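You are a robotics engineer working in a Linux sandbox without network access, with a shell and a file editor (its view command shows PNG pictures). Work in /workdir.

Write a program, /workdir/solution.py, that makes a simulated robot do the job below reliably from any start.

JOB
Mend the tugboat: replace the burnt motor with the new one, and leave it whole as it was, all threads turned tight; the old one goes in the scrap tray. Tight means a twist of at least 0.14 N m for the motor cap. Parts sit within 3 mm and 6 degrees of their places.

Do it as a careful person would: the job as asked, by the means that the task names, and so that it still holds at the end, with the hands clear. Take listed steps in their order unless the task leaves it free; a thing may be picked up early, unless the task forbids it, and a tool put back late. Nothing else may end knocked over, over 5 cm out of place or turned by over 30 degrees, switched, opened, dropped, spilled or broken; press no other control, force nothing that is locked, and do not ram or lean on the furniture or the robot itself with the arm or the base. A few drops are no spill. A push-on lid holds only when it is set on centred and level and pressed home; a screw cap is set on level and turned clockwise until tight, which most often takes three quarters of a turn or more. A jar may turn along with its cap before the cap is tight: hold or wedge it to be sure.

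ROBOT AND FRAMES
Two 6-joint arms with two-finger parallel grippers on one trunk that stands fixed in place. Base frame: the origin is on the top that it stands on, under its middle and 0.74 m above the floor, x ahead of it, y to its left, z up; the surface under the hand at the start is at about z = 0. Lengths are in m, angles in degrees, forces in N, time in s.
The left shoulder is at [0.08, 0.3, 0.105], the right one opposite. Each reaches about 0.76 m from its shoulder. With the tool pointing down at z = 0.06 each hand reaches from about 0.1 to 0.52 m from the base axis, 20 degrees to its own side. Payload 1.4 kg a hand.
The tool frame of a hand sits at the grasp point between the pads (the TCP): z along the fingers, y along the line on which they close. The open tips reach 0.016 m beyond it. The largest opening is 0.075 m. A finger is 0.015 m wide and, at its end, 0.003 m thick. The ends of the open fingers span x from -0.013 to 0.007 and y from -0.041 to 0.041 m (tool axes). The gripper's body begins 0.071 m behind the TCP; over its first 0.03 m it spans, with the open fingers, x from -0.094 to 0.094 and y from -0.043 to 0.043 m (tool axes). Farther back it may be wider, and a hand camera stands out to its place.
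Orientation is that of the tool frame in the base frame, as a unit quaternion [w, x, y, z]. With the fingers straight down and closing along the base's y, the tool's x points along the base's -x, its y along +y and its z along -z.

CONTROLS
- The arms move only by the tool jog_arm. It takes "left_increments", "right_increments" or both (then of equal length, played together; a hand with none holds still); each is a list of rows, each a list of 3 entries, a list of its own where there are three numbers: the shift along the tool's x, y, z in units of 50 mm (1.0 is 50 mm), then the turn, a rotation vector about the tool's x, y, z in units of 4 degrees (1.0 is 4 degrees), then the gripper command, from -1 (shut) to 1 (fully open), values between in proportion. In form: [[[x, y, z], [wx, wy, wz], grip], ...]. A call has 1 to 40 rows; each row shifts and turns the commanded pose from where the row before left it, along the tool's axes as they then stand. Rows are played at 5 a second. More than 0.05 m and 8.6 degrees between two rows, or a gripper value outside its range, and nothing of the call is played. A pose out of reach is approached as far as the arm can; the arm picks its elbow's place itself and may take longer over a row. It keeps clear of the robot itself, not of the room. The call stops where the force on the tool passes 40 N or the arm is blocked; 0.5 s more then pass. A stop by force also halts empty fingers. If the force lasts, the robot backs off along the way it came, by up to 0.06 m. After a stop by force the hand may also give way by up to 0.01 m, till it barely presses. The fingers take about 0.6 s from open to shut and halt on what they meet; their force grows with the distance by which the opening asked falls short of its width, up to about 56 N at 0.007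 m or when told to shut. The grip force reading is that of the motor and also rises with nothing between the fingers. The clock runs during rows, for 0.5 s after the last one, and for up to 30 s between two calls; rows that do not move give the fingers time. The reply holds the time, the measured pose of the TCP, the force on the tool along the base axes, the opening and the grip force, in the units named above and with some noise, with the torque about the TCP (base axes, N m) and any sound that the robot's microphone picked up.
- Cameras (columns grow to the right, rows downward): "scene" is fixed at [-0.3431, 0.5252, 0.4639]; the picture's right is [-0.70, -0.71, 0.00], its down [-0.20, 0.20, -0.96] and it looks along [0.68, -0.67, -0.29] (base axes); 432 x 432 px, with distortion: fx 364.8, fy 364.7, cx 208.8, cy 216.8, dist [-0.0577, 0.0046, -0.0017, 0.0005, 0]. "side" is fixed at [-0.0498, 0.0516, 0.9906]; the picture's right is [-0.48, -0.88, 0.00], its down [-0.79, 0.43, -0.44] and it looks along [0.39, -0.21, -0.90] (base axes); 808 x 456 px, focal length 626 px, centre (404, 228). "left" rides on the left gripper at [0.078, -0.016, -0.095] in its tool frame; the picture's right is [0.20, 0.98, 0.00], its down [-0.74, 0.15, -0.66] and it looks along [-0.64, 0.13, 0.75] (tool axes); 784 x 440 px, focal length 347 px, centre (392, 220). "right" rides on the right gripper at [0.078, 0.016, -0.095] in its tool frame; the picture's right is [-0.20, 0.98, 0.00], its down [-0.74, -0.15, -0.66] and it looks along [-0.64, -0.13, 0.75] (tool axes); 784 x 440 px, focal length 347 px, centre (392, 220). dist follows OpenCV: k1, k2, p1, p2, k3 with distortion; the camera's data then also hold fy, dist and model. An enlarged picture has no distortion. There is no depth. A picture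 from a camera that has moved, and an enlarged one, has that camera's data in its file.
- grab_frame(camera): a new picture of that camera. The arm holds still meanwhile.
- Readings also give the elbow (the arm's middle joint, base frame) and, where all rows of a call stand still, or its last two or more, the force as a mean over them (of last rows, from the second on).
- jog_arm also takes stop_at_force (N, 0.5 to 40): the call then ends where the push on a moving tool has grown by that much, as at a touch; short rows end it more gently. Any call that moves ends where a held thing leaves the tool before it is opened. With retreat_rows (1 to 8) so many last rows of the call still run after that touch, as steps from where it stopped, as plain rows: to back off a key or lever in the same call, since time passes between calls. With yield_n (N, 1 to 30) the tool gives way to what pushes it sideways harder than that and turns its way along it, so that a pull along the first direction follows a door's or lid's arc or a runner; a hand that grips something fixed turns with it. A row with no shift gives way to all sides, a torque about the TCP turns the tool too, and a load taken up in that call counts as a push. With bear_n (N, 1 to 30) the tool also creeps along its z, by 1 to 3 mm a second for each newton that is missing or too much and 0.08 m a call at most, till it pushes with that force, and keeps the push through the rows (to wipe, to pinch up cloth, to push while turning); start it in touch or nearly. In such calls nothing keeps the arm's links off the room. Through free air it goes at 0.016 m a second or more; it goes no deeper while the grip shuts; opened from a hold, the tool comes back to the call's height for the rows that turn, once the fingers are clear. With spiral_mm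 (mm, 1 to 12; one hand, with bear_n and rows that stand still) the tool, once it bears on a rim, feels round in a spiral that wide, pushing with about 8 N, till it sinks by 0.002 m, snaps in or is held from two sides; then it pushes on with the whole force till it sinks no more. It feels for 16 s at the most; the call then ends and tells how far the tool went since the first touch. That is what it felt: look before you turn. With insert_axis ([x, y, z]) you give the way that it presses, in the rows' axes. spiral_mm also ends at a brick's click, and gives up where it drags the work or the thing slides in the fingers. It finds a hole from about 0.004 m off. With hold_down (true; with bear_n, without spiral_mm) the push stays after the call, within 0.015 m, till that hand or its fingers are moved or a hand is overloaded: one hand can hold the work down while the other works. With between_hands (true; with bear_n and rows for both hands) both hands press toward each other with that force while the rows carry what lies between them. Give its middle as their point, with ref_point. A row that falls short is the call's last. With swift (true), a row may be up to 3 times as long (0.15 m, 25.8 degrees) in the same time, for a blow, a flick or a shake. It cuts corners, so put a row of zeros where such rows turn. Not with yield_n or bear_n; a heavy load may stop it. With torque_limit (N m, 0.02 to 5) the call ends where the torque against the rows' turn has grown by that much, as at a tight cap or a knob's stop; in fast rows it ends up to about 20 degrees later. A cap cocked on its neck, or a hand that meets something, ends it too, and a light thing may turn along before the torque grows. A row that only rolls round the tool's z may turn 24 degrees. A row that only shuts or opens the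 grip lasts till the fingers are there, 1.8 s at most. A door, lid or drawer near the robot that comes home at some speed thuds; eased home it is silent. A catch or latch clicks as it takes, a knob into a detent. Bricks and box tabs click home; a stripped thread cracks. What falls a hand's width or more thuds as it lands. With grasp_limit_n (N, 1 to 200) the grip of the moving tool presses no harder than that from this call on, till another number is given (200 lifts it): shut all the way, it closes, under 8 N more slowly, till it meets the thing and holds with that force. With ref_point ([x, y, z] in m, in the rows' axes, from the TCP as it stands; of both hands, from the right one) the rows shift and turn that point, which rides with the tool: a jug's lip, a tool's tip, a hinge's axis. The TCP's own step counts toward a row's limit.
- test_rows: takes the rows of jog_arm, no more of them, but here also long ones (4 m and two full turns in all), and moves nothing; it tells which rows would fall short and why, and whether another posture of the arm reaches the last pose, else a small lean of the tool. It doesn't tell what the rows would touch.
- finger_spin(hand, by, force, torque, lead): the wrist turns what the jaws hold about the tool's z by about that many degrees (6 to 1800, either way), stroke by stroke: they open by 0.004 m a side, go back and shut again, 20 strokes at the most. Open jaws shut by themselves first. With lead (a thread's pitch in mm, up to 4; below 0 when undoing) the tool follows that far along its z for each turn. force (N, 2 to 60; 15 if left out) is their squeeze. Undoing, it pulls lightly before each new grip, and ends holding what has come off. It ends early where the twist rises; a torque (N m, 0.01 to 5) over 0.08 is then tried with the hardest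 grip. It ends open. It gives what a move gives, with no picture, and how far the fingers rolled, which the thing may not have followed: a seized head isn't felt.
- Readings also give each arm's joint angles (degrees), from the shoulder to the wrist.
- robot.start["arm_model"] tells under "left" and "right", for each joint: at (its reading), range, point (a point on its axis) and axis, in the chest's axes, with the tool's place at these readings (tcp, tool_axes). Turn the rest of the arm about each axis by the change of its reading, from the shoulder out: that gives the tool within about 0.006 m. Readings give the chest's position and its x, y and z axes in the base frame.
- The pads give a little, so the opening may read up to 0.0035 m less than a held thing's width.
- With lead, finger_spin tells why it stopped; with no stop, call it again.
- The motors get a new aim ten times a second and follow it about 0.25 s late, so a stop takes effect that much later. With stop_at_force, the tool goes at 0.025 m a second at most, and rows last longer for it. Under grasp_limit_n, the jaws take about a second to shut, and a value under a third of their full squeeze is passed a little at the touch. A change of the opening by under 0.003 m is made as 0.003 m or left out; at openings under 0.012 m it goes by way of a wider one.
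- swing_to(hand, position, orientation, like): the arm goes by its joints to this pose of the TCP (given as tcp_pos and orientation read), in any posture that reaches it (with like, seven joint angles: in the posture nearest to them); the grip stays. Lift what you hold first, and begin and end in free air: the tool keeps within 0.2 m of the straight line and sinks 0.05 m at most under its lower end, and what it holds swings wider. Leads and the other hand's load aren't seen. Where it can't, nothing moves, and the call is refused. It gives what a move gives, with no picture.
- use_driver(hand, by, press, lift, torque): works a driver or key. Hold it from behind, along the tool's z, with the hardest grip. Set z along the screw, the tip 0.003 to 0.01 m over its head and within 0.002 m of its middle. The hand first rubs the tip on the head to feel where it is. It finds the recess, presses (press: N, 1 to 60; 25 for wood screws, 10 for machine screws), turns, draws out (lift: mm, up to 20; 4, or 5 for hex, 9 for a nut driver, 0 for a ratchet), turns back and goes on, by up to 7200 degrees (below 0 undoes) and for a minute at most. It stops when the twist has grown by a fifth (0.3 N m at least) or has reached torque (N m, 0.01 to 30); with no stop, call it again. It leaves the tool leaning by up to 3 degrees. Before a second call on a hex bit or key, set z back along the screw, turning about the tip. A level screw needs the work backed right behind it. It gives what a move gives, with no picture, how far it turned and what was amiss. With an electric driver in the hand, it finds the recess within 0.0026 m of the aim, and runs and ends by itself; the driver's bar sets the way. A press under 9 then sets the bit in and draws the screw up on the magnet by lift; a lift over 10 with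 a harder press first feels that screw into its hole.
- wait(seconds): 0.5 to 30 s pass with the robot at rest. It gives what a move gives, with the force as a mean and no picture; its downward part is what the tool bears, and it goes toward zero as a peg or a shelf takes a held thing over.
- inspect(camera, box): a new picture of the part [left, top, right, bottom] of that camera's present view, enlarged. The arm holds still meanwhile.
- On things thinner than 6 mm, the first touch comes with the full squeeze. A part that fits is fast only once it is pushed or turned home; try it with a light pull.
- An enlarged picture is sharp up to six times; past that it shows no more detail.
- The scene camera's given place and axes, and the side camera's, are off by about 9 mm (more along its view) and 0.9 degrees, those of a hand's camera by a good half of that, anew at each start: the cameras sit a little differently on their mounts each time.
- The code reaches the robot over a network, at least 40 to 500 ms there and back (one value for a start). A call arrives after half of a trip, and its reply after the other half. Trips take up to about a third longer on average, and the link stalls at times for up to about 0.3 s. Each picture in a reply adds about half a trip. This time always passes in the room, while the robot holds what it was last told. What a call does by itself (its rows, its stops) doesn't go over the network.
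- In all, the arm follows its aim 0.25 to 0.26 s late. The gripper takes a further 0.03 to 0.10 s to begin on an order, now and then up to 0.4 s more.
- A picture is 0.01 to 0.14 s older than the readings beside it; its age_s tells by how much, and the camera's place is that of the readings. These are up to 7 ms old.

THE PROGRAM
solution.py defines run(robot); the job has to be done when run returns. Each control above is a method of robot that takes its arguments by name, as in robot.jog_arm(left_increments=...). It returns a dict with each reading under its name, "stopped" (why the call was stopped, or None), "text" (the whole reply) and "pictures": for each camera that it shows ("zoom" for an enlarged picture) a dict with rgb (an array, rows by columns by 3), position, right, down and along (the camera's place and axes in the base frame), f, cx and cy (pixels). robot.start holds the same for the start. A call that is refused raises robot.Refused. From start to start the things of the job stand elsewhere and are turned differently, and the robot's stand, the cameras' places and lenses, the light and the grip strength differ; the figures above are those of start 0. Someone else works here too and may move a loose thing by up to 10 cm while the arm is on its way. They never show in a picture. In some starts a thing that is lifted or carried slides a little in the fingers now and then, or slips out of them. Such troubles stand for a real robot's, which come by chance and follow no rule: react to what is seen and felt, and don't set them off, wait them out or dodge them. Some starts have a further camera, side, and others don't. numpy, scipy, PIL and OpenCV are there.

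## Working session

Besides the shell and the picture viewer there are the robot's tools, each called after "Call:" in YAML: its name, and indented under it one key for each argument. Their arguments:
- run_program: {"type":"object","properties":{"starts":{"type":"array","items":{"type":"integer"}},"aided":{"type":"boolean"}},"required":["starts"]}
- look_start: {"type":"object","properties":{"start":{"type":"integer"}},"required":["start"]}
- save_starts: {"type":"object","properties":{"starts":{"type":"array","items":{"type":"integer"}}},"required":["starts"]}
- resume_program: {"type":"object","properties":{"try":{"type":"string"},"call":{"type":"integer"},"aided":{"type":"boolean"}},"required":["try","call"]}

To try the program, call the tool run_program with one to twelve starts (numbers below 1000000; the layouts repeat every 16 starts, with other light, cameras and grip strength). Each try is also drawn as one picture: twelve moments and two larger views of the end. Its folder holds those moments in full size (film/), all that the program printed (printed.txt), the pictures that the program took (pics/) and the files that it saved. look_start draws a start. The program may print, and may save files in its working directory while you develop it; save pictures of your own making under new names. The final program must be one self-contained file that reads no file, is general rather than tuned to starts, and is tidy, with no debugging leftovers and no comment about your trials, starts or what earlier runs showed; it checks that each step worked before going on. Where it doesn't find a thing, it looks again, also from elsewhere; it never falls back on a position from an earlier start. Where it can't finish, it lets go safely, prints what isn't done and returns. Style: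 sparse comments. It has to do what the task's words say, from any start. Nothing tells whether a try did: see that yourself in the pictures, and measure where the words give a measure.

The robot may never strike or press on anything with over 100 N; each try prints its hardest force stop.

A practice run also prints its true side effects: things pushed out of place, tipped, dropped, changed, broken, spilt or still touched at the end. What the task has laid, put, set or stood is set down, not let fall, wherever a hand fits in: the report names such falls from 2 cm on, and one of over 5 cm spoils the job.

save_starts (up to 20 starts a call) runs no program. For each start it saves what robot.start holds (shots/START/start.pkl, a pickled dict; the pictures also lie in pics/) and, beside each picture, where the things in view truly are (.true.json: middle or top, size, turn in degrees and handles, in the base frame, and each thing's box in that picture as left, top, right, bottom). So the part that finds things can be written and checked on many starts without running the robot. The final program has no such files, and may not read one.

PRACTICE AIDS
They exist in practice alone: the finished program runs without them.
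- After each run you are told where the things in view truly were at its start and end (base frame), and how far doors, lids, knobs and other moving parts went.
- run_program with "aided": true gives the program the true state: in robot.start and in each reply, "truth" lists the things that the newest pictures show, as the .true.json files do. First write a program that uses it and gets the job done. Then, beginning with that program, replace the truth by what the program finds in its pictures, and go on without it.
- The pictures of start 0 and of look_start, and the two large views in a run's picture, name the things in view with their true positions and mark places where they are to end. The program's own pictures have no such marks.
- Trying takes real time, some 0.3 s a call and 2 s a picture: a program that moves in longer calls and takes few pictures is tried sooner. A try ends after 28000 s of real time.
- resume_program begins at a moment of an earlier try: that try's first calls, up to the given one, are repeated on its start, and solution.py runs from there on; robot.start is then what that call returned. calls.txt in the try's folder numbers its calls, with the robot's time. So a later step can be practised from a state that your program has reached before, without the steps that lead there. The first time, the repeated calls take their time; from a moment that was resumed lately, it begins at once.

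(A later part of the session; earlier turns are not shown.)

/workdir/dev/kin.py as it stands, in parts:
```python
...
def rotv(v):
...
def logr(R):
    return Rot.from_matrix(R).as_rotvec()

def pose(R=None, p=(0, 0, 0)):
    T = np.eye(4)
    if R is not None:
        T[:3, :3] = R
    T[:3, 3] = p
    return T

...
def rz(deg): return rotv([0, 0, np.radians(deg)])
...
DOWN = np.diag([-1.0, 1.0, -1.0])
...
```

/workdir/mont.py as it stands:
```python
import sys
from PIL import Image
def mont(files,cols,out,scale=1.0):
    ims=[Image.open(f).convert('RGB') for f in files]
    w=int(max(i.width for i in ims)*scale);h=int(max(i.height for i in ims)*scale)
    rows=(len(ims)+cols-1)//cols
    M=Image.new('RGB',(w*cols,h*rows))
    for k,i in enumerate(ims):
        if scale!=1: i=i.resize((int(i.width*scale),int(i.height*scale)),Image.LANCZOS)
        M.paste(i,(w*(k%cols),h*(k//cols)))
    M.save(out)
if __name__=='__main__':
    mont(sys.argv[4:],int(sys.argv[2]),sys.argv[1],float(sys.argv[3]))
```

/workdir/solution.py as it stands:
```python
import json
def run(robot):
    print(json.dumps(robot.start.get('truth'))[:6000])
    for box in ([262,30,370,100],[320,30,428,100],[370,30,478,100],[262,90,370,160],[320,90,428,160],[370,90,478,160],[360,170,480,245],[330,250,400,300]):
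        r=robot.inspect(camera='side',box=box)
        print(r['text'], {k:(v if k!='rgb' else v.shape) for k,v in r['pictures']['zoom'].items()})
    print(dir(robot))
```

```bash
cd /workdir; python3 - <<'E'
import json,pickle
import numpy as np
for i in range(16,32):
    d={}
    s=pickle.load(open(f'shots/{i}/start.pkl','rb'))
    for c in s['pictures']:
        t=json.load(open(f'/workdir/shots/{i}/pics/000_{c}.true.json'))
        for th in t['things']:
            if 'centre' in th: d[th['name']]=th
    print(i,len(s['pictures']),[(n[:9],d[n]['centre'],d[n]['yaw'],d[n]['tilt']) for n in ('boat cabin','new motor','scrap tray') if n in d])
E
```

```text
16 4 [('boat cabi', [0.297, -0.16, 0.08], -90.0, 0), ('new motor', [0.337, 0.005, 0.012], -49.0, 90), ('scrap tra', [0.227, -0.345, 0.011], -90.0, 0)]
17 4 [('boat cabi', [0.297, -0.11, 0.08], -90.0, 0), ('new motor', [0.138, -0.001, 0.012], -52.0, 90), ('scrap tra', [0.194, -0.107, 0.011], 93.0, 0)]
18 4 [('boat cabi', [0.217, 0.132, 0.08], -45.0, 0), ('new motor', [0.073, 0.104, 0.018], 86.0, 0), ('scrap tra', [0.298, -0.048, 0.011], -45.0, 0)]
19 4 [('boat cabi', [0.397, 0.09, 0.08], -90.0, 0), ('new motor', [0.328, 0.027, 0.018], -168.0, 0), ('scrap tra', [0.327, -0.095, 0.011], -90.0, 0)]
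20 4 [('boat cabi', [0.397, -0.01, 0.08], -90.0, 0), ('new motor', [0.169, 0.207, 0.018], 82.0, 0), ('scrap tra', [0.327, -0.195, 0.011], -90.0, 0)]
21 4 [('boat cabi', [0.347, 0.04, 0.08], -90.0, 0), ('new motor', [0.116, 0.103, 0.018], 30.0, 0), ('scrap tra', [0.277, -0.145, 0.011], -90.0, 0)]
22 4 [('boat cabi', [0.297, -0.01, 0.08], -90.0, 0), ('new motor', [0.307, 0.181, 0.018], 24.0, 0), ('scrap tra', [0.227, -0.195, 0.011], -90.0, 0)]
23 4 [('boat cabi', [0.297, 0.04, 0.08], -90.0, 0), ('new motor', [0.391, 0.028, 0.012], 91.0, 90), ('scrap tra', [0.227, -0.145, 0.011], -90.0, 0)]
24 4 [('boat cabi', [0.247, 0.04, 0.08], -90.0, 0), ('new motor', [0.082, 0.009, 0.018], 37.0, 0), ('scrap tra', [0.177, -0.145, 0.011], -90.0, 0)]
25 4 [('boat cabi', [0.347, 0.04, 0.08], -90.0, 0), ('new motor', [0.278, 0.133, 0.018], 121.0, 0), ('scrap tra', [0.277, -0.145, 0.011], -90.0, 0)]
26 4 [('boat cabi', [0.347, 0.04, 0.08], -90.0, 0), ('new motor', [0.355, 0.186, 0.012], 174.0, 90), ('scrap tra', [0.277, -0.145, 0.011], -90.0, 0)]
27 4 [('boat cabi', [0.397, -0.01, 0.08], -90.0, 0), ('new motor', [0.375, 0.164, 0.018], -129.0, 0), ('scrap tra', [0.327, -0.195, 0.011], -90.0, 0)]
28 4 [('boat cabi', [0.397, 0.09, 0.08], -90.0, 0), ('new motor', [0.215, 0.01, 0.018], 7.0, 0), ('scrap tra', [0.327, -0.095, 0.011], -90.0, 0)]
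29 4 [('boat cabi', [0.397, 0.09, 0.08], -90.0, 0), ('new motor', [0.301, 0.113, 0.012], 92.0, 90), ('scrap tra', [0.327, -0.095, 0.011], -90.0, 0)]
30 4 [('boat cabi', [0.297, -0.11, 0.08], -90.0, 0), ('new motor', [0.211, -0.148, 0.012], 101.0, 90), ('scrap tra', [0.227, -0.295, 0.011], -90.0, 0)]
31 4 [('boat cabi', [0.397, 0.09, 0.08], -90.0, 0), ('new motor', [0.281, 0.055, 0.018], -50.0, 0), ('scrap tra', [0.327, -0.095, 0.011], -90.0, 0)]
```

```bash
cd /workdir/dev; cat > explib.py <<'E'
import pickle, time
def quat_R(q):
    return Rot.from_quat([q[1], q[2], q[3], q[0]]).as_matrix()

class Rig:
    def __init__(s, robot):
        s.robot = robot; s.last = robot.start; s.log = []
        s.cmd = {h: s.meas(h) for h in ('left', 'right')}
        s.grip = {h: 1.0 for h in s.cmd}
        s.n = 0
    def meas(s, h):
        return pose(quat_R(s.last[h + '_orientation']), s.last[h + '_tcp_pos'])
    def call(s, name, tag='', **kw):
        t = time.time()
        r = getattr(s.robot, name)(**kw)
        s.n += 1
        if 'left_tcp_pos' in r: s.last = r
        d = {k: v for k, v in r.items() if k != 'pictures'}
        d['pictures'] = {c: {k: v for k, v in p.items() if k != 'rgb'} for c, p in (r.get('pictures') or {}).items()}
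        s.log.append(dict(n=s.n, name=name, tag=tag, kw=kw, r=d, cmd={h: T.copy() for h, T in s.cmd.items()}, real=time.time() - t))
        pickle.dump(s.log, open('log.pkl', 'wb'))
        return r
    def rows(s, h, T, step=0.03, turn=7, grip=None, hold=0):
        g = s.grip[h] if grip is None else grip
        A = s.cmd[h]
        w = logr(A[:3, :3].T @ T[:3, :3]); d = T[:3, 3] - A[:3, 3]
        n = int(max(1, np.ceil(np.linalg.norm(d) / step), np.ceil(np.degrees(np.linalg.norm(w)) / turn)))
        out = []
        for i in range(n):
            R = A[:3, :3] @ rotv(w * i / n)
            out.append([(R.T @ d / n / 0.05).tolist(), (np.degrees(w) / n / 4).tolist(), g])
        return out + [[[0, 0, 0], [0, 0, 0], g]] * hold
    def move(s, h, T, tag='', step=0.03, turn=7, grip=None, hold=0, **kw):
        rows = s.rows(h, T, step, turn, grip, hold)
        if grip is not None: s.grip[h] = grip
        s.cmd[h] = T.copy()
        r = s.call('jog_arm', tag, **{h + '_increments': rows}, **kw)
        s.show(h, tag)
        return r
    def show(s, h, tag=''):
        M = s.meas(h); T = s.cmd[h]; r = s.last
        extra = [l for l in r['text'].split('\n') if not l.startswith(('left_', 'right_', 'chest', 'time'))]
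        print(s.n, tag, 't', r['time'], 'p', np.round(M[:3, 3] * 1e3, 1), 'err', np.round((M[:3, 3] - T[:3, 3]) * 1e3, 1), np.round(np.degrees(logr(M[:3, :3] @ T[:3, :3].T)), 1),
              'F', r[h + '_ft_force'], 'Tq', r[h + '_wrist_torque'], 'w', r[h + '_gripper_width'], r[h + '_grip_force'], r['stopped'] or '', ' | '.join(extra))
E
cat > e1.py <<'E'
def run(robot):
    g = Rig(robot); h = 'right'
    r = g.move(h, g.cmd[h], 'zero')
    print(r['text']); print(list(r), list(r['pictures']))
    g.move(h, g.cmd[h], 'zero')
    g.move(h, pose(DOWN, [0.32, -0.29, 0.15]), 'up')
    g.move(h, g.cmd[h], 'zero')
    g.move(h, pose(rz(90) @ DOWN, [0.297, -0.2, 0.15]), 'look1')
    g.move(h, pose(rz(90) @ DOWN, [0.297, -0.11, 0.15]), 'look2')
    for i in range(5):
        g.move(h, pose(None, [0.001, 0, 0]) @ g.cmd[h], 'x+1')
    for i in range(5):
        g.move(h, pose(None, [-0.001, 0, 0]) @ g.cmd[h], 'x-1')
    g.move(h, pose(rz(45) @ DOWN, [0.28, -0.13, 0.15]), 'look3')
    g.move(h, pose(rz(0) @ DOWN, [0.27, -0.11, 0.15]), 'look4')
    g.move(h, pose(rz(-60) @ DOWN, [0.28, -0.09, 0.15]), 'look5')
    g.move(h, g.cmd[h], 'shut', grip=-1)
    print([round(l['real'], 2) for l in g.log])
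E
cat kin.py explib.py e1.py > ../solution.py
```

```text
(no output)
```

Call:
run_program:
  starts: [1]

```text
start 1: the program ran to its end; ended at 28 s after 20 calls; force stops 0; side effects: none; picture: runs/004_start1/film.png
truly, at the start (base frame, m): new motor middle [0.138, -0.001, 0.012], turned -52.0 degrees; boat cabin middle [0.297, -0.11, 0.08], turned -90.0 degrees; scrap tray top [0.194, -0.107, 0.004], turned 93.0 degrees; push pin middle [0.357, 0.281, 0.017], turned -90.0 degrees; push pin middle [0.357, 0.335, 0.017], turned -90.0 degrees; drive link middle [0.324, 0.282, 0.017], turned -90.0 degrees; link stand middle [0.337, 0.308, 0.009], turned -90.0 degrees; drive link middle [0.324, 0.336, 0.017], turned -90.0 degrees; drive motor middle [0.244, 0.28, 0.008], turned -94.0 degrees; drive motor middle [0.244, 0.34, 0.008], turned -84.0 degrees; leaflet middle [0.531, 0.48, 0.133], turned -90.0 degrees; drive cover middle [0.167, 0.33, 0.006], turned -94.0 degrees; drive cover middle [0.167, 0.24, 0.006], turned -87.0 degrees; scrap tray middle [0.194, -0.107, 0.011], turned 93.0 degrees; leaflet middle [0.516, -0.015, 0.133], turned -92.0 degrees; motor stand middle [0.177, 0.05, 0.006], turned -90.0 degrees
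truly, at the end (base frame, m): new motor middle [0.138, -0.001, 0.012], turned -52.0 degrees; boat cabin middle [0.297, -0.11, 0.08], turned -90.0 degrees; scrap tray top [0.194, -0.107, 0.004], turned 93.0 degrees; push pin middle [0.357, 0.281, 0.017], turned -90.0 degrees; push pin middle [0.357, 0.335, 0.017], turned -90.0 degrees; drive link middle [0.324, 0.282, 0.017], turned -90.0 degrees; link stand middle [0.337, 0.308, 0.009], turned -90.0 degrees; drive link middle [0.324, 0.336, 0.017], turned -90.0 degrees; scrap tray middle [0.194, -0.107, 0.011], turned 93.0 degrees; drive motor middle [0.244, 0.28, 0.008], turned -94.0 degrees; drive motor middle [0.244, 0.34, 0.008], turned -84.0 degrees; motor stand middle [0.177, 0.05, 0.006], turned -90.0 degrees; leaflet middle [0.531, 0.48, 0.133], turned -90.0 degrees; leaflet middle [0.516, -0.015, 0.133], turned -92.0 degrees; drive cover middle [0.167, 0.33, 0.006], turned -94.0 degrees; drive cover middle [0.167, 0.24, 0.006], turned -87.0 degrees
 tool's z of: [170.0, -70.0]
9 x+1 t 12.4 p [ 297.7 -109.4  149. ] err [-2.3  0.6 -1. ] [ 1.2 -0.1  0.3] F [-6.6, -6.6, -5.1] Tq [0.17, -0.01, 0.03] w 0.0749 0.1  right joints allow a turn about the tool's z of: [170.0, -70.0]
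10 x+1 t 13.4 p [ 299.2 -108.7  149.2] err [-1.8  1.3 -0.8] [ 1.2 -0.1  0.3] F [-5.9, -6.1, -5.9] Tq [0.16, -0.03, 0.05] w 0.0749 0.0  right joints allow a turn about the tool's z of: [170.0, -70.0]
11 x+1 t 14.3 p [ 299.2 -108.6  149.3] err [-2.8  1.4 -0.7] [ 1.2 -0.1  0.3] F [-6.0, -6.4, -5.5] Tq [0.15, -0.01, 0.04] w 0.0749 0.1  right joints allow a turn about the tool's z of: [170.0, -70.0]
12 x-1 t 15.3 p [ 299.3 -108.5  149.3] err [-1.7  1.5 -0.7] [ 1.3 -0.2  0.3] F [-6.0, -5.9, -6.2] Tq [0.14, -0.06, 0.02] w 0.0749 0.1  right joints allow a turn about the tool's z of: [170.0, -70.0]
13 x-1 t 16.3 p [ 299.1 -108.2  149.5] err [-0.9  1.8 -0.5] [ 1.3 -0.2  0.3] F [-4.0, -5.3, -4.3] Tq [0.2, 0.0, 0.08] w 0.0749 0.0  right joints allow a turn about the tool's z of: [170.0, -70.0]
14 x-1 t 17.3 p [ 299.1 -107.7  149.6] err [ 0.1  2.3 -0.4] [ 1.3 -0.2  0.4] F [-2.2, -3.0, -2.2] Tq [0.16, 0.04, 0.06] w 0.0749 0.0  right joints allow a turn about the tool's z of: [170.0, -70.0]
15 x-1 t 18.3 p [ 299.1 -107.7  149.6] err [ 1.1  2.3 -0.4] [ 1.3 -0.2  0.4] F [-1.3, -3.5, -1.8] Tq [0.15, -0.01, 0.07] w 0.0749 0.1  right joints allow a turn about the tool's z of: [170.0, -70.0]
16 x-1 t 19.2 p [ 299.1 -107.6  149.6] err [ 2.1  2.4 -0.4] [ 1.3 -0.2  0.4] F [-0.8, -2.2, -0.1] Tq [0.14, 0.01, 0.07] w 0.0749 0.1  right joints allow a turn about the tool's z of: [170.0, -70.0]
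17 look3 t 21.4 p [ 284.1 -122.6  145.8] err [ 4.1  7.4 -4.2] [0.4 0.5 2.3] F [5.4, 6.1, 3.0] Tq [0.09, 0.01, 0.06] w 0.0749 0.1  right joints allow a turn about the tool's z of: [130.0, -110.0]
18 look4 t 23.6 p [ 272.2 -104.3  146.8] err [ 2.2  5.7 -3.2] [0.3 0.6 2.3] F [7.3, 5.8, 3.6] Tq [0.04, 0.01, 0.04] w 0.0749 0.1  right joints allow a turn about the tool's z of: [80.0, -160.0]
19 look5 t 26.2 p [280.5 -86.9 148.4] err [ 0.5  3.1 -1.6] [0.1 0.9 2.1] F [4.6, 4.0, 3.9] Tq [0.07, 0.08, 0.06] w 0.0749 0.1  right joints allow a turn about the tool's z of: [20.0, -220.0]
20 shut t 27.6 p [280.6 -86.8 147.8] err [ 0.6  3.2 -2.2] [0.1 1.  0.4] F [6.0, 4.0, 4.2] Tq [0.03, 0.09, 0.04] w 0.0 36.0  right joints allow a turn about the tool's z of: [20.0, -220.0]
[0.5, 0.6, 0.77, 0.57, 1.86, 1.26, 0.5, 0.52, 0.52, 0.55, 0.97, 0.56, 0.6, 0.53, 0.57, 0.54, 1.43, 1.24, 1.52, 0.99]
```

```bash
cd /workdir; head -c 3500 runs/004_start1/printed.txt; ls runs/004_start1 runs/004_start1/pics | tr '\n' ' '
```

```text
1 zero t 0.9 p [ 400.  -293.5  121.9] err [0.2 0.3 0. ] [0. 0. 0.] F [-0.4, -0.5, 0.8] Tq [-0.03, -0.02, 0.01] w 0.0749 0.0  right joints allow a turn about the tool's z of: [120.0, -120.0]
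time: 0.9
left_tcp_pos: [0.3988, 0.2926, 0.1152]
left_orientation: [0.001, -0.004, 1.0, -0.01]
left_ft_force: [-0.3, 1.0, 0.7]
left_mean force: [-0.18, -0.32, -0.08]
left_wrist_torque: [-0.02, 0.03, -0.01]
left_gripper_width: 0.0749
left_grip_force: 0.0
left_joint angles: [0.6, 24.7, 0.0, 76.6, 78.6, 88.9, 1.1]
left_elbow: [0.19, 0.299, 0.345]
right_tcp_pos: [0.4, -0.2935, 0.1219]
right_orientation: [-0.004, 0.004, 1.0, 0.009]
right_ft_force: [-0.4, -0.5, 0.8]
right_mean force: [0.03, 0.22, -0.16]
right_wrist_torque: [-0.03, -0.02, 0.01]
right_gripper_width: 0.0749
right_grip_force: 0.0
right_joint angles: [0.5, 25.6, 0.0, 74.0, 80.9, 89.0, 0.9]
right_elbow: [0.194, -0.2989, 0.3429]
right joints allow a turn about the tool's z of: [120.0, -120.0]
chest position: [0.0, -0.0, 0.1052]
chest axes: [[1.0, 0.0, 0.0], [0.0, 1.0, 0.0], [0.0, 0.0, 1.0]]
['stopped', 'text', 'time', 'left_tcp_pos', 'left_orientation', 'left_ft_force', 'left_mean force', 'left_wrist_torque', 'left_gripper_width', 'left_grip_force', 'left_joint angles', 'left_elbow', 'right_tcp_pos', 'right_orientation', 'right_ft_force', 'right_mean force', 'right_wrist_torque', 'right_gripper_width', 'right_grip_force', 'right_joint angles', 'right_elbow', "right joints allow a turn about the tool's z of", 'chest position', 'chest axes', 'pictures'] []
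2 zero t 1.9 p [ 400.  -293.5  121.9] err [0.2 0.3 0. ] [0. 0. 0.] F [-0.4, 0.4, 0.2] Tq [-0.01, -0.01, 0.0] w 0.0749 0.0  right joints allow a turn about the tool's z of: [120.0, -120.0]
3 up t 3.3 p [ 326.2 -289.7  150.2] err [6.2 0.3 0.2] [ 0.9 -0.5  0.1] F [7.5, -1.4, 3.6] Tq [0.14, -0.04, 0.1] w 0.0749 0.0  right joints allow a turn about the tool's z of: [120.0, -120.0]
4 zero t 4.3 p [ 324.8 -289.3  149.3] err [ 4.8  0.7 -0.7] [ 0.9 -0.3  0.2] F [5.9, -1.0, 2.5] Tq [0.08, -0.04, 0.07] w 0.0749 0.1  right joints allow a turn about the tool's z of: [120.0, -120.0]
5 look1 t 7.6 p [ 298.5 -196.6  148.6] err [ 1.5  3.4 -1.4] [ 0.6  0.9 -1.9] F [6.0, 2.3, 2.8] Tq [0.06, 0.06, -0.06] w 0.0749 0.0  right joints allow a turn about the tool's z of: [190.0, -60.0]
6 look2 t 9.5 p [ 296.9 -109.6  148.5] err [-0.1  0.4 -1.5] [ 1.5 -0.1  0.5] F [-4.8, -6.7, -4.1] Tq [0.16, -0.01, 0.04] w 0.0749 0.0  right joints allow a turn about the tool's z of: [170.0, -70.0]
7 x+1 t 10.4 p [ 296.9 -109.9  149. ] err [-1.1  0.1 -1. ] [ 1.3 -0.2  0.3] F [-4.5, -7.4, -4.6] Tq [0.13, -0.06, 0.1] w 0.0749 0.2  right joints allow a turn about the tool's z of: [170.0, -70.0]
8 x+1 t 11.4 p [ 297.4 -109.7  149. ] err [-1.6  0.3 -1. ] [ 1.2 -0.1  0.3] F [-5.6, -6.3, -4.6] Tq [0.15, -0.02, 0.05] w 0.0749 0.0  right joints allow a turn about the tool's z of: [170.0, -70.0]
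9 x+1 t 12.4 p [ 297.7 -109.4  149. ] err [-2.3  0.6 -1. ] [ 1.2 -0.1  0.3] F [-6.6, -6.6, -5.1] Tq [0.17, -0.01, 0.03] w 0.0749 0.1  right joints allow a turn about the tool's z of: [170.0, -70.0]
10 x+1 t 13.4 p [ 299.2 -108.7  149.2] err [-1.8  1.3 -0.8] [ 1.2 -0.1  0.3] F [-5.9, -6.1, -5.9] Tq [0.16, -0.03, 0.05] w 0.0749 0.0  right joints allow a turn about the tool's z of: [170.0, -70.0]
11 x+1 t 14.3 p [ 299.2 -108.6  149.3] err [-2.8  1.4 -0.7] [ 1.2 -0.1  0.3] F [-6.0, -6.4, -5.5] Tq [0.15, -0.01, 0.04] w 0.0749 0.1  right joints allow a turn about the tool's z of: [170.0, -70.0]
12 x-1 t 15.3 p [ runs/004_start1: calls.txt film film.png log.pkl pics printed.txt solution.py  runs/004_start1/pics: 000_left.json 000_left.png 000_right.json 000_right.png 000_scene.json 000_scene.png 000_side.json 000_side.png 
```

```bash
cd /workdir/dev; cat > e1.py <<'E'
def run(robot):
    g = Rig(robot); h = 'right'
    def pic(tag):
        g.call('grab_frame', tag, camera=h)
    g.move(h, pose(DOWN, [0.32, -0.29, 0.15]), 'up')
    for tag,T in [('a',pose(rz(90) @ DOWN, [0.297, -0.2, 0.15])),('b',pose(rz(90) @ DOWN, [0.297, -0.13, 0.15])),
                  ('b2',pose(rz(130) @ DOWN, [0.31, -0.13, 0.15])),
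                  ('c',pose(rz(45) @ DOWN, [0.28, -0.13, 0.15])),('d',pose(rz(0) @ DOWN, [0.27, -0.11, 0.15])),
                  ('d2',pose(rz(0) @ DOWN, [0.2, -0.11, 0.10])),
                  ('d3',pose(rz(0) @ DOWN, [0.2, -0.11, 0.15])),
                  ('e',pose(rz(-60) @ DOWN, [0.28, -0.09, 0.15]))]:
        g.move(h, T, tag); pic(tag)
    for gr in (0.5,0,-0.5,-1):
        g.move(h, g.cmd[h], 'shut', grip=gr, hold=2); pic('shut')
    r=g.call('inspect','z',camera=h,box=[292,160,492,272])
    print(r['text'])
    r=g.call('inspect','z',camera='side',box=[330,100,570,240])
    r=g.call('inspect','z',camera='scene',box=[80,100,250,300])
    print([round(l['real'], 2) for l in g.log])
E
cat kin.py explib.py e1.py > ../solution.py
```

```text
(no output)
```

Call:
run_program:
  starts: [1]

```text
start 1: the program ran to its end; ended at 31 s after 28 calls; force stops 0; side effects: none; picture: runs/005_start1/film.png
truly, at the start (base frame, m): new motor middle [0.138, -0.001, 0.012], turned -52.0 degrees; boat cabin middle [0.297, -0.11, 0.08], turned -90.0 degrees; scrap tray top [0.194, -0.107, 0.004], turned 93.0 degrees; push pin middle [0.357, 0.281, 0.017], turned -90.0 degrees; push pin middle [0.357, 0.335, 0.017], turned -90.0 degrees; drive link middle [0.324, 0.282, 0.017], turned -90.0 degrees; link stand middle [0.337, 0.308, 0.009], turned -90.0 degrees; drive link middle [0.324, 0.336, 0.017], turned -90.0 degrees; drive motor middle [0.244, 0.28, 0.008], turned -94.0 degrees; drive motor middle [0.244, 0.34, 0.008], turned -84.0 degrees; leaflet middle [0.531, 0.48, 0.133], turned -90.0 degrees; drive cover middle [0.167, 0.33, 0.006], turned -94.0 degrees; drive cover middle [0.167, 0.24, 0.006], turned -87.0 degrees; scrap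 tray middle [0.194, -0.107, 0.011], turned 93.0 degrees; leaflet middle [0.516, -0.015, 0.133], turned -92.0 degrees; motor stand middle [0.177, 0.05, 0.006], turned -90.0 degrees
truly, at the end (base frame, m): new motor middle [0.138, -0.001, 0.012], turned -52.0 degrees; boat cabin middle [0.297, -0.11, 0.08], turned -90.0 degrees; scrap tray top [0.194, -0.107, 0.004], turned 93.0 degrees; push pin middle [0.357, 0.281, 0.017], turned -90.0 degrees; push pin middle [0.357, 0.335, 0.017], turned -90.0 degrees; drive link middle [0.324, 0.282, 0.017], turned -90.0 degrees; link stand middle [0.337, 0.308, 0.009], turned -90.0 degrees; drive link middle [0.324, 0.336, 0.017], turned -90.0 degrees; scrap tray middle [0.194, -0.107, 0.011], turned 93.0 degrees; drive motor middle [0.244, 0.28, 0.008], turned -94.0 degrees; drive motor middle [0.244, 0.34, 0.008], turned -84.0 degrees; motor stand middle [0.177, 0.05, 0.006], turned -90.0 degrees; leaflet middle [0.531, 0.48, 0.133], turned -90.0 degrees; leaflet middle [0.516, -0.015, 0.133], turned -92.0 degrees; drive cover middle [0.167, 0.33, 0.006], turned -94.0 degrees; drive cover middle [0.167, 0.24, 0.006], turned -87.0 degrees
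3 -1.6] [ 0.7  1.1 -1.9] F [6.1, 2.8, 3.5] Tq [0.05, 0.09, -0.05] w 0.0749 0.1  right joints allow a turn about the tool's z of: [190.0, -50.0]
4 b t 6.5 p [ 293.1 -131.3  148.1] err [-3.9 -1.3 -1.9] [1.  0.6 1. ] F [-5.0, -5.6, -5.2] Tq [0.06, 0.02, 0.06] w 0.0749 0.0  right joints allow a turn about the tool's z of: [180.0, -70.0]
6 b2 t 8.8 p [ 310.6 -127.2  147.3] err [ 0.6  2.8 -2.7] [ 0.3  0.7 -2.2] F [5.1, 4.7, 3.2] Tq [0.06, 0.06, -0.06] w 0.0749 0.0  right joints allow a turn about the tool's z of: [220.0, -20.0]
8 c t 12.6 p [ 278.  -127.   149.2] err [-2.   3.  -0.8] [ 0.9 -0.1  2.3] F [-5.1, -1.8, -3.9] Tq [0.11, -0.05, 0.09] w 0.0749 0.1  right joints allow a turn about the tool's z of: [130.0, -110.0]
10 d t 15.2 p [ 271.3 -106.   149.8] err [ 1.3  4.  -0.2] [ 0.9 -0.2  2.3] F [-0.3, 1.9, -0.3] Tq [0.07, 0.01, 0.1] w 0.0749 0.1  right joints allow a turn about the tool's z of: [80.0, -160.0]
12 d2 t 17.0 p [ 195.4 -114.2   99.5] err [-4.6 -4.2 -0.5] [-1.4  2.5  0.9] F [5.4, 4.4, 2.5] Tq [-0.02, 0.17, 0.05] w 0.0749 0.0  right joints allow a turn about the tool's z of: [70.0, -180.0]
14 d3 t 18.6 p [ 203.8 -104.3  141.1] err [ 3.8  5.7 -8.9] [0.8 0.3 0.3] F [0.5, -1.1, -3.7] Tq [0.13, -0.04, 0.06] w 0.0749 0.1  right joints allow a turn about the tool's z of: [70.0, -180.0]
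16 e t 21.6 p [276.5 -88.3 148.9] err [-3.5  1.7 -1.1] [ 0.9 -0.3  2.3] F [-7.1, -4.3, -5.0] Tq [0.13, -0.08, 0.07] w 0.0749 0.0  right joints allow a turn about the tool's z of: [20.0, -220.0]
18 shut t 23.6 p [277.4 -87.8 148.9] err [-2.6  2.2 -1.1] [ 0.8 -0.2  0.9] F [-4.4, -2.3, -4.4] Tq [0.13, -0.02, 0.06] w 0.0561 0.0  right joints allow a turn about the tool's z of: [20.0, -220.0]
20 shut t 25.6 p [277.2 -88.1 149.3] err [-2.8  1.9 -0.7] [ 0.7 -0.1  0.9] F [-6.3, -3.8, -5.6] Tq [0.14, -0.07, 0.05] w 0.038 0.1  right joints allow a turn about the tool's z of: [20.0, -220.0]
22 shut t 27.6 p [277.6 -87.8 149.5] err [-2.4  2.2 -0.5] [ 0.8 -0.2  0.7] F [-4.1, -2.5, -3.3] Tq [0.14, -0.05, 0.09] w 0.0191 0.1  right joints allow a turn about the tool's z of: [20.0, -220.0]
24 shut t 29.6 p [277.7 -88.  149.6] err [-2.3  2.  -0.4] [ 0.8 -0.2  0.7] F [-5.3, -3.0, -4.5] Tq [0.13, -0.06, 0.03] w 0.0 39.9  right joints allow a turn about the tool's z of: [20.0, -220.0]
3.92 times; it has an f, cx and cy of its own
[0.92, 2.54, 1.38, 1.47, 1.31, 2.24, 1.68, 3.76, 1.8, 2.46, 1.08, 1.32, 1.25, 1.29, 1.73, 2.18, 1.34, 1.61, 1.18, 2.17, 1.31, 1.79, 1.2, 1.87, 1.81, 1.53, 1.62, 1.32]
```

```bash
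cd /workdir; d=$(ls -d runs/* | tail -1); ls $d/pics | grep png | tr '\n' ' '; python3 mont.py /tmp/a.png 2 1 $(ls $d/pics/*_right.png | sed -n 2,9p)
```

```text
000_left.png 000_right.png 000_scene.png 000_side.png 003_right.png 006_right.png 008_right.png 011_right.png 013_right.png 015_right.png 018_right.png 020_right.png 022_right.png 025_right.png 027_right.png 030_right.png 031_zoom.png 032_zoom.png 033_zoom.png 
```

View /tmp/a.png

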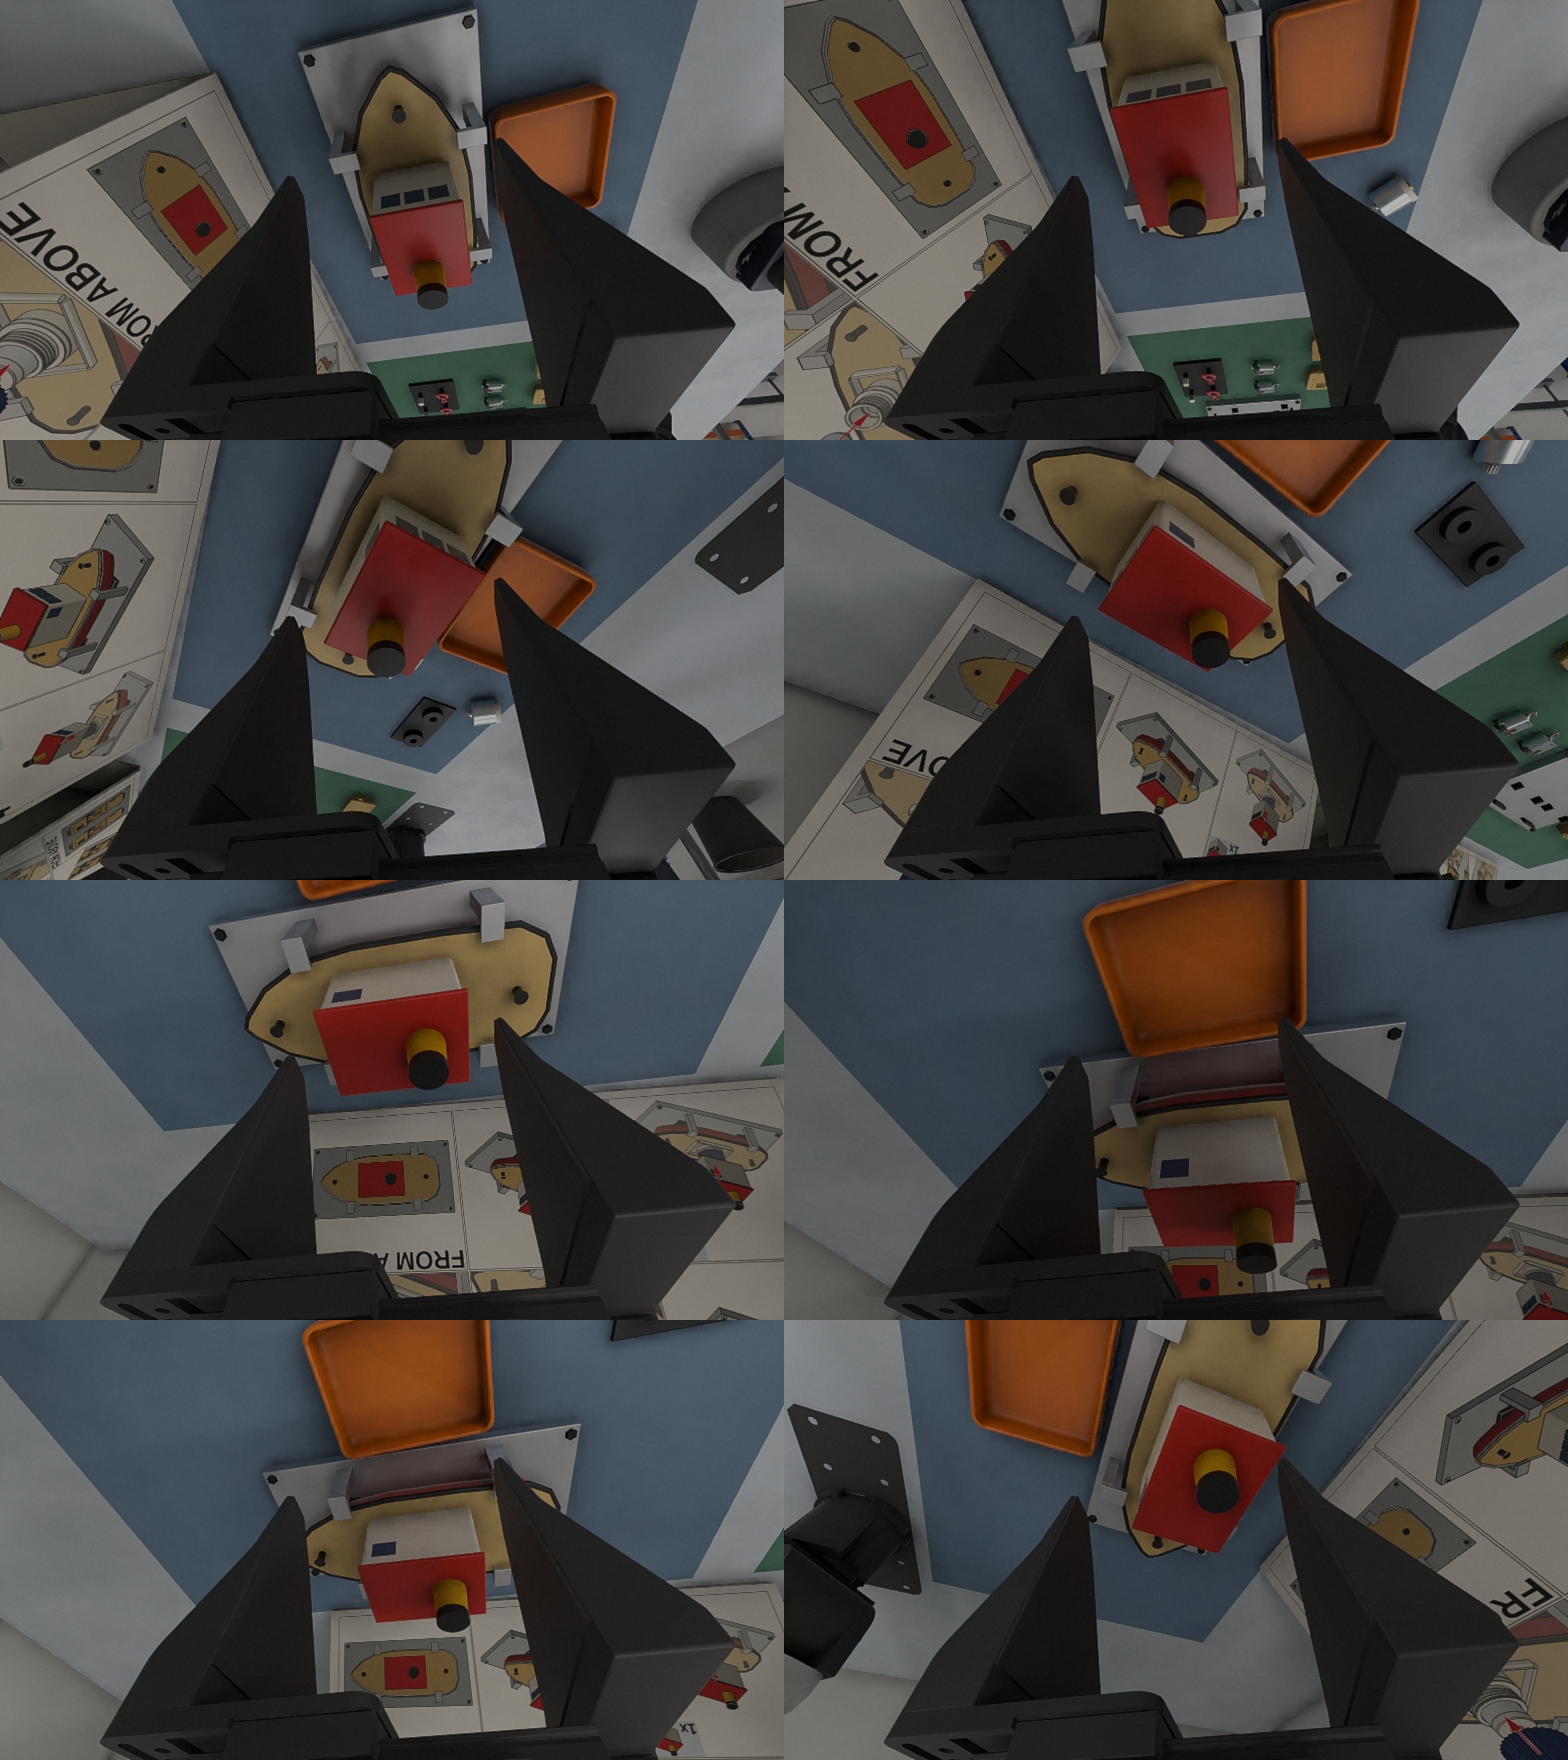

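```bash
cd /workdir; d=$(ls -d runs/* | tail -1); python3 - <<E
from PIL import Image
import numpy as np
fs=['$d/pics/'+f for f in ['027_right.png','031_zoom.png','032_zoom.png','033_zoom.png']]
M=Image.new('RGB',(1616,912))
for k,f in enumerate(fs):
    a=np.array(Image.open(f).convert('RGB'))/255.
    a=np.clip((a/ (0.55 if k<2 else 0.9))**0.7,0,1)
    M.paste(Image.fromarray((a*255).astype('uint8')),(808*(k%2),456*(k//2)))
M.save('/tmp/a.png')
E
```

```text
(no output)
```

View /tmp/a.png

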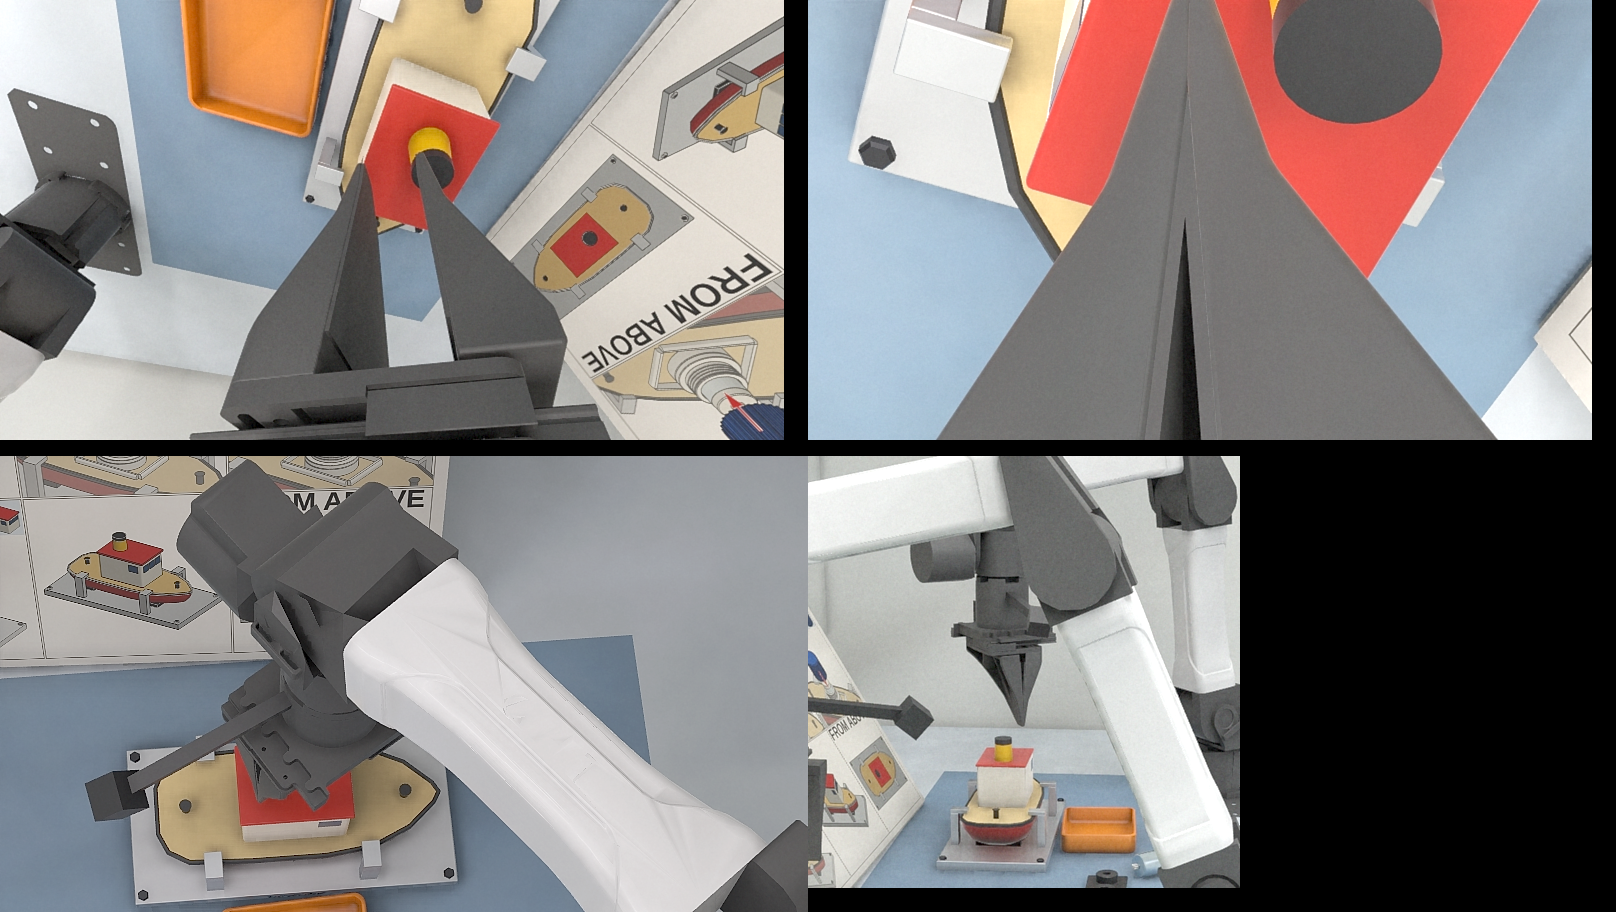

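```bash
cd /workdir/dev; cat > t2.py <<'E'
from kin import *
import json
c=json.load(open('../runs/002_start1/pics/007_zoom.json'))
def bp(u,v,z):
    d=np.array(c['along'])+np.array(c['right'])*(u-c['cx'])/c['f']+np.array(c['down'])*(v-c['cy'])/c['f']
    p=np.array(c['position']);p=p+d*(z-p[2])/d[2]
    return rz(90)@(p-[0.297,-0.11,0])*1000
for n,z,ps in [('plate',0.008,[(69,125),(656,84),(685,365),(87,410)]),('bolt',0.010,[(84,136),(643,96),(671,352),(99,394)]),
  ('roof',0.094,[(271,117),(481,101),(493,248),(279,264)]),('funnel',0.116,[(339,165),(312,165),(367,165)]),
  ('hull',0.046,[(655,200),(617,160),(575,135),(524,118),(270,122),(172,133),(135,158),(119,195),(124,280),(143,315),(186,338),(300,333),(430,323),(545,297),(600,268),(630,236)]),
  ('bollard',0.054,[(178,226),(589,196)]),
  ('clamp',0.052,[(198,97),(230,95),(233,141),(200,143),(487,76),(519,74),(523,120),(490,123),(214,315),(246,313),(249,360),(217,362),(508,294),(541,291),(545,339),(512,341)])]:
    print(n,[tuple(np.round(bp(u,v,z)[:2],1).tolist()) for u,v in ps])
E
python3 t2.py
```

```text
plate [(-119.3, 59.8), (105.5, 58.2), (104.3, -52.3), (-119.3, -51.6)]
bolt [(-113.7, 54.3), (99.7, 53.2), (99.3, -47.3), (-114.3, -46.3)]
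roof [(-43.4, 28.7), (30.1, 28.7), (29.2, -24.5), (-44.7, -24.3)]
funnel [(-22.0, 2.8), (-31.1, 3.5), (-12.6, 2.0)]
hull [(94.2, 1.7), (82.0, 17.9), (67.7, 28.6), (49.7, 36.6), (-43.3, 42.5), (-79.4, 41.2), (-93.5, 32.7), (-100.3, 19.1), (-100.5, -12.9), (-94.5, -26.5), (-79.7, -36.2), (-38.6, -37.7), (8.3, -37.7), (50.6, -31.4), (71.5, -22.2), (83.6, -11.1)]
bollard [(-79.4, 3.4), (69.3, 2.8)]
clamp [(-68.8, 52.2), (-57.1, 52.0), (-57.3, 34.4), (-69.3, 34.6), (37.1, 51.8), (48.9, 51.6), (48.6, 34.0), (36.5, 33.8), (-68.9, -30.0), (-57.4, -30.2), (-57.7, -47.5), (-69.1, -47.4), (36.8, -30.7), (48.7, -30.6), (48.4, -48.3), (36.6, -48.1)]
```

```bash
cd /workdir/dev; cat > t3.py <<'E'
from kin import *
import json,cv2
c=json.load(open('../runs/002_start1/pics/007_zoom.json'))
im=cv2.imread('../runs/002_start1/pics/007_zoom.png')
S=6
xs,ys=np.meshgrid(np.arange(-120*S,120*S)/S,-np.arange(-60*S,60*S)/S)
P=np.stack([xs-7.2,ys+2.5,0*xs+45],-1)/1000@rz(-90).T+[0.297,-0.11,0]-c['position']
z=P@c['along'];u=c['cx']+c['f']*(P@c['right'])/z;v=c['cy']+c['f']*(P@c['down'])/z
o=cv2.remap(im,u.astype('f4'),v.astype('f4'),cv2.INTER_CUBIC)
o=(np.clip(o/190.,0,1)**0.8*255).astype('uint8')
for x in range(-120,121,10):
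    cv2.line(o,((x+120)*S,0),((x+120)*S,720),(0,255,0),1); cv2.putText(o,str(x),((x+120)*S+2,12),0,0.4,(255,255,255))
for y in range(-60,61,10):
    cv2.line(o,(0,(60-y)*S),(1440,(60-y)*S),(0,255,0),1); cv2.putText(o,str(y),(2,(60-y)*S-2),0,0.4,(255,255,255))
cv2.imwrite('/tmp/a.png',o)
E
python3 t3.py
```

```text
(no output)
```

View /tmp/a.png

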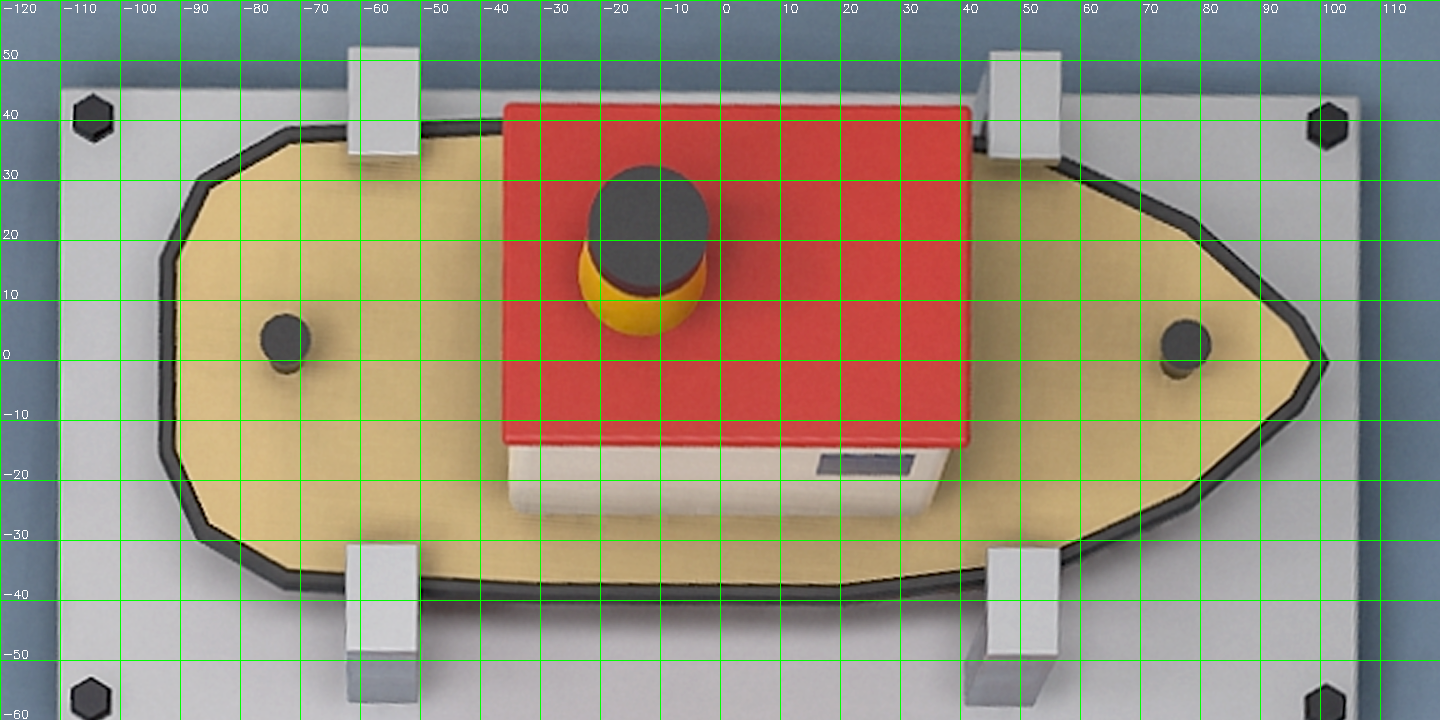

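```bash
cd /workdir/dev; python3 - <<'E'
import re
s=open('explib.py').read()
s=s.replace("import pickle, time","import pickle, time, builtins\n_f=open('out.txt','w')\ndef print(*a):\n    builtins.print(*a,file=_f,flush=True)\n")
s=s.replace("'chest', 'time'))]","'chest', 'time', 'right joints', 'left joints'))]")
open('explib.py','w').write(s)
E
cat > e2.py <<'E'
def run(robot):
    g = Rig(robot); h = 'left'
    def zoom(cam, p, half):
        c = robot.start['pictures'][cam]; d = p - c['position']; z = d @ c['along']
        u = c['cx'] + c['f'] * (d @ c['right']) / z; v = c['cy'] + c['f'] * (d @ c['down']) / z; k = c['f'] * half / z
        H, W = c['rgb'].shape[:2]
        g.call('inspect', 'z', camera=cam, box=[max(0,u - k), max(0,v - k), min(W,u + k), min(H,v + k)])
    c = robot.start['pictures']['scene']; print(c['position'])
    g.move(h, pose(DOWN, [0.36, 0.3, 0.12]), 'up')
    p = np.array([0.36, 0.25, 0.11])
    d = c['position'] - p; a0 = np.degrees(np.arctan2(d[1], d[0])); print(a0)
    for yaw in (a0 - 90, a0 - 180, a0 - 135):
        for gr in (1,-0.4):
            g.move(h, pose(rz(yaw) @ DOWN, p), 'yaw', grip=gr, hold=3)
            zoom('scene', p + [0, 0, 0.075], 0.12)
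E
cat kin.py explib.py e2.py > ../solution.py
```

```text
(no output)
```

Call:
run_program:
  starts: [9]

```text
start 9: the program ran to its end; ended at 17 s after 13 calls; force stops 0; side effects: none; picture: runs/006_start9/film.png
truly, at the start (base frame, m): new motor middle [0.278, 0.133, 0.018], turned 121.0 degrees; boat cabin middle [0.347, 0.04, 0.08], turned -90.0 degrees; scrap tray top [0.277, -0.145, 0.004], turned -90.0 degrees; push pin middle [0.407, 0.431, 0.017], turned -90.0 degrees; drive link middle [0.374, 0.432, 0.017], turned -90.0 degrees; link stand middle [0.387, 0.458, 0.009], turned -90.0 degrees; push pin middle [0.407, 0.485, 0.017], turned -90.0 degrees; drive link middle [0.374, 0.486, 0.017], turned -90.0 degrees; motor stand middle [0.227, 0.2, 0.006], turned -90.0 degrees; scrap tray middle [0.277, -0.145, 0.011], turned -90.0 degrees; drive cover middle [0.217, 0.39, 0.006], turned -87.0 degrees; drive motor middle [0.294, 0.49, 0.008], turned -84.0 degrees; leaflet middle [0.554, 0.078, 0.133], turned -90.0 degrees; drive cover middle [0.217, 0.48, 0.006], turned -94.0 degrees; leaflet middle [0.581, 0.63, 0.133], turned -90.0 degrees
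truly, at the end (base frame, m): new motor middle [0.278, 0.133, 0.018], turned 121.0 degrees; boat cabin middle [0.347, 0.04, 0.08], turned -90.0 degrees; scrap tray top [0.277, -0.145, 0.004], turned -90.0 degrees; motor stand middle [0.227, 0.2, 0.006], turned -90.0 degrees; drive link middle [0.374, 0.432, 0.017], turned -90.0 degrees; push pin middle [0.407, 0.431, 0.017], turned -90.0 degrees; drive cover middle [0.217, 0.39, 0.006], turned -87.0 degrees; scrap tray middle [0.277, -0.145, 0.011], turned -90.0 degrees; link stand middle [0.387, 0.458, 0.009], turned -90.0 degrees; drive link middle [0.374, 0.486, 0.017], turned -90.0 degrees; leaflet middle [0.554, 0.078, 0.133], turned -90.0 degrees; push pin middle [0.407, 0.485, 0.017], turned -90.0 degrees; drive motor middle [0.294, 0.49, 0.008], turned -84.0 degrees; drive cover middle [0.217, 0.48, 0.006], turned -94.0 degrees; leaflet middle [0.581, 0.63, 0.133], turned -90.0 degrees
```

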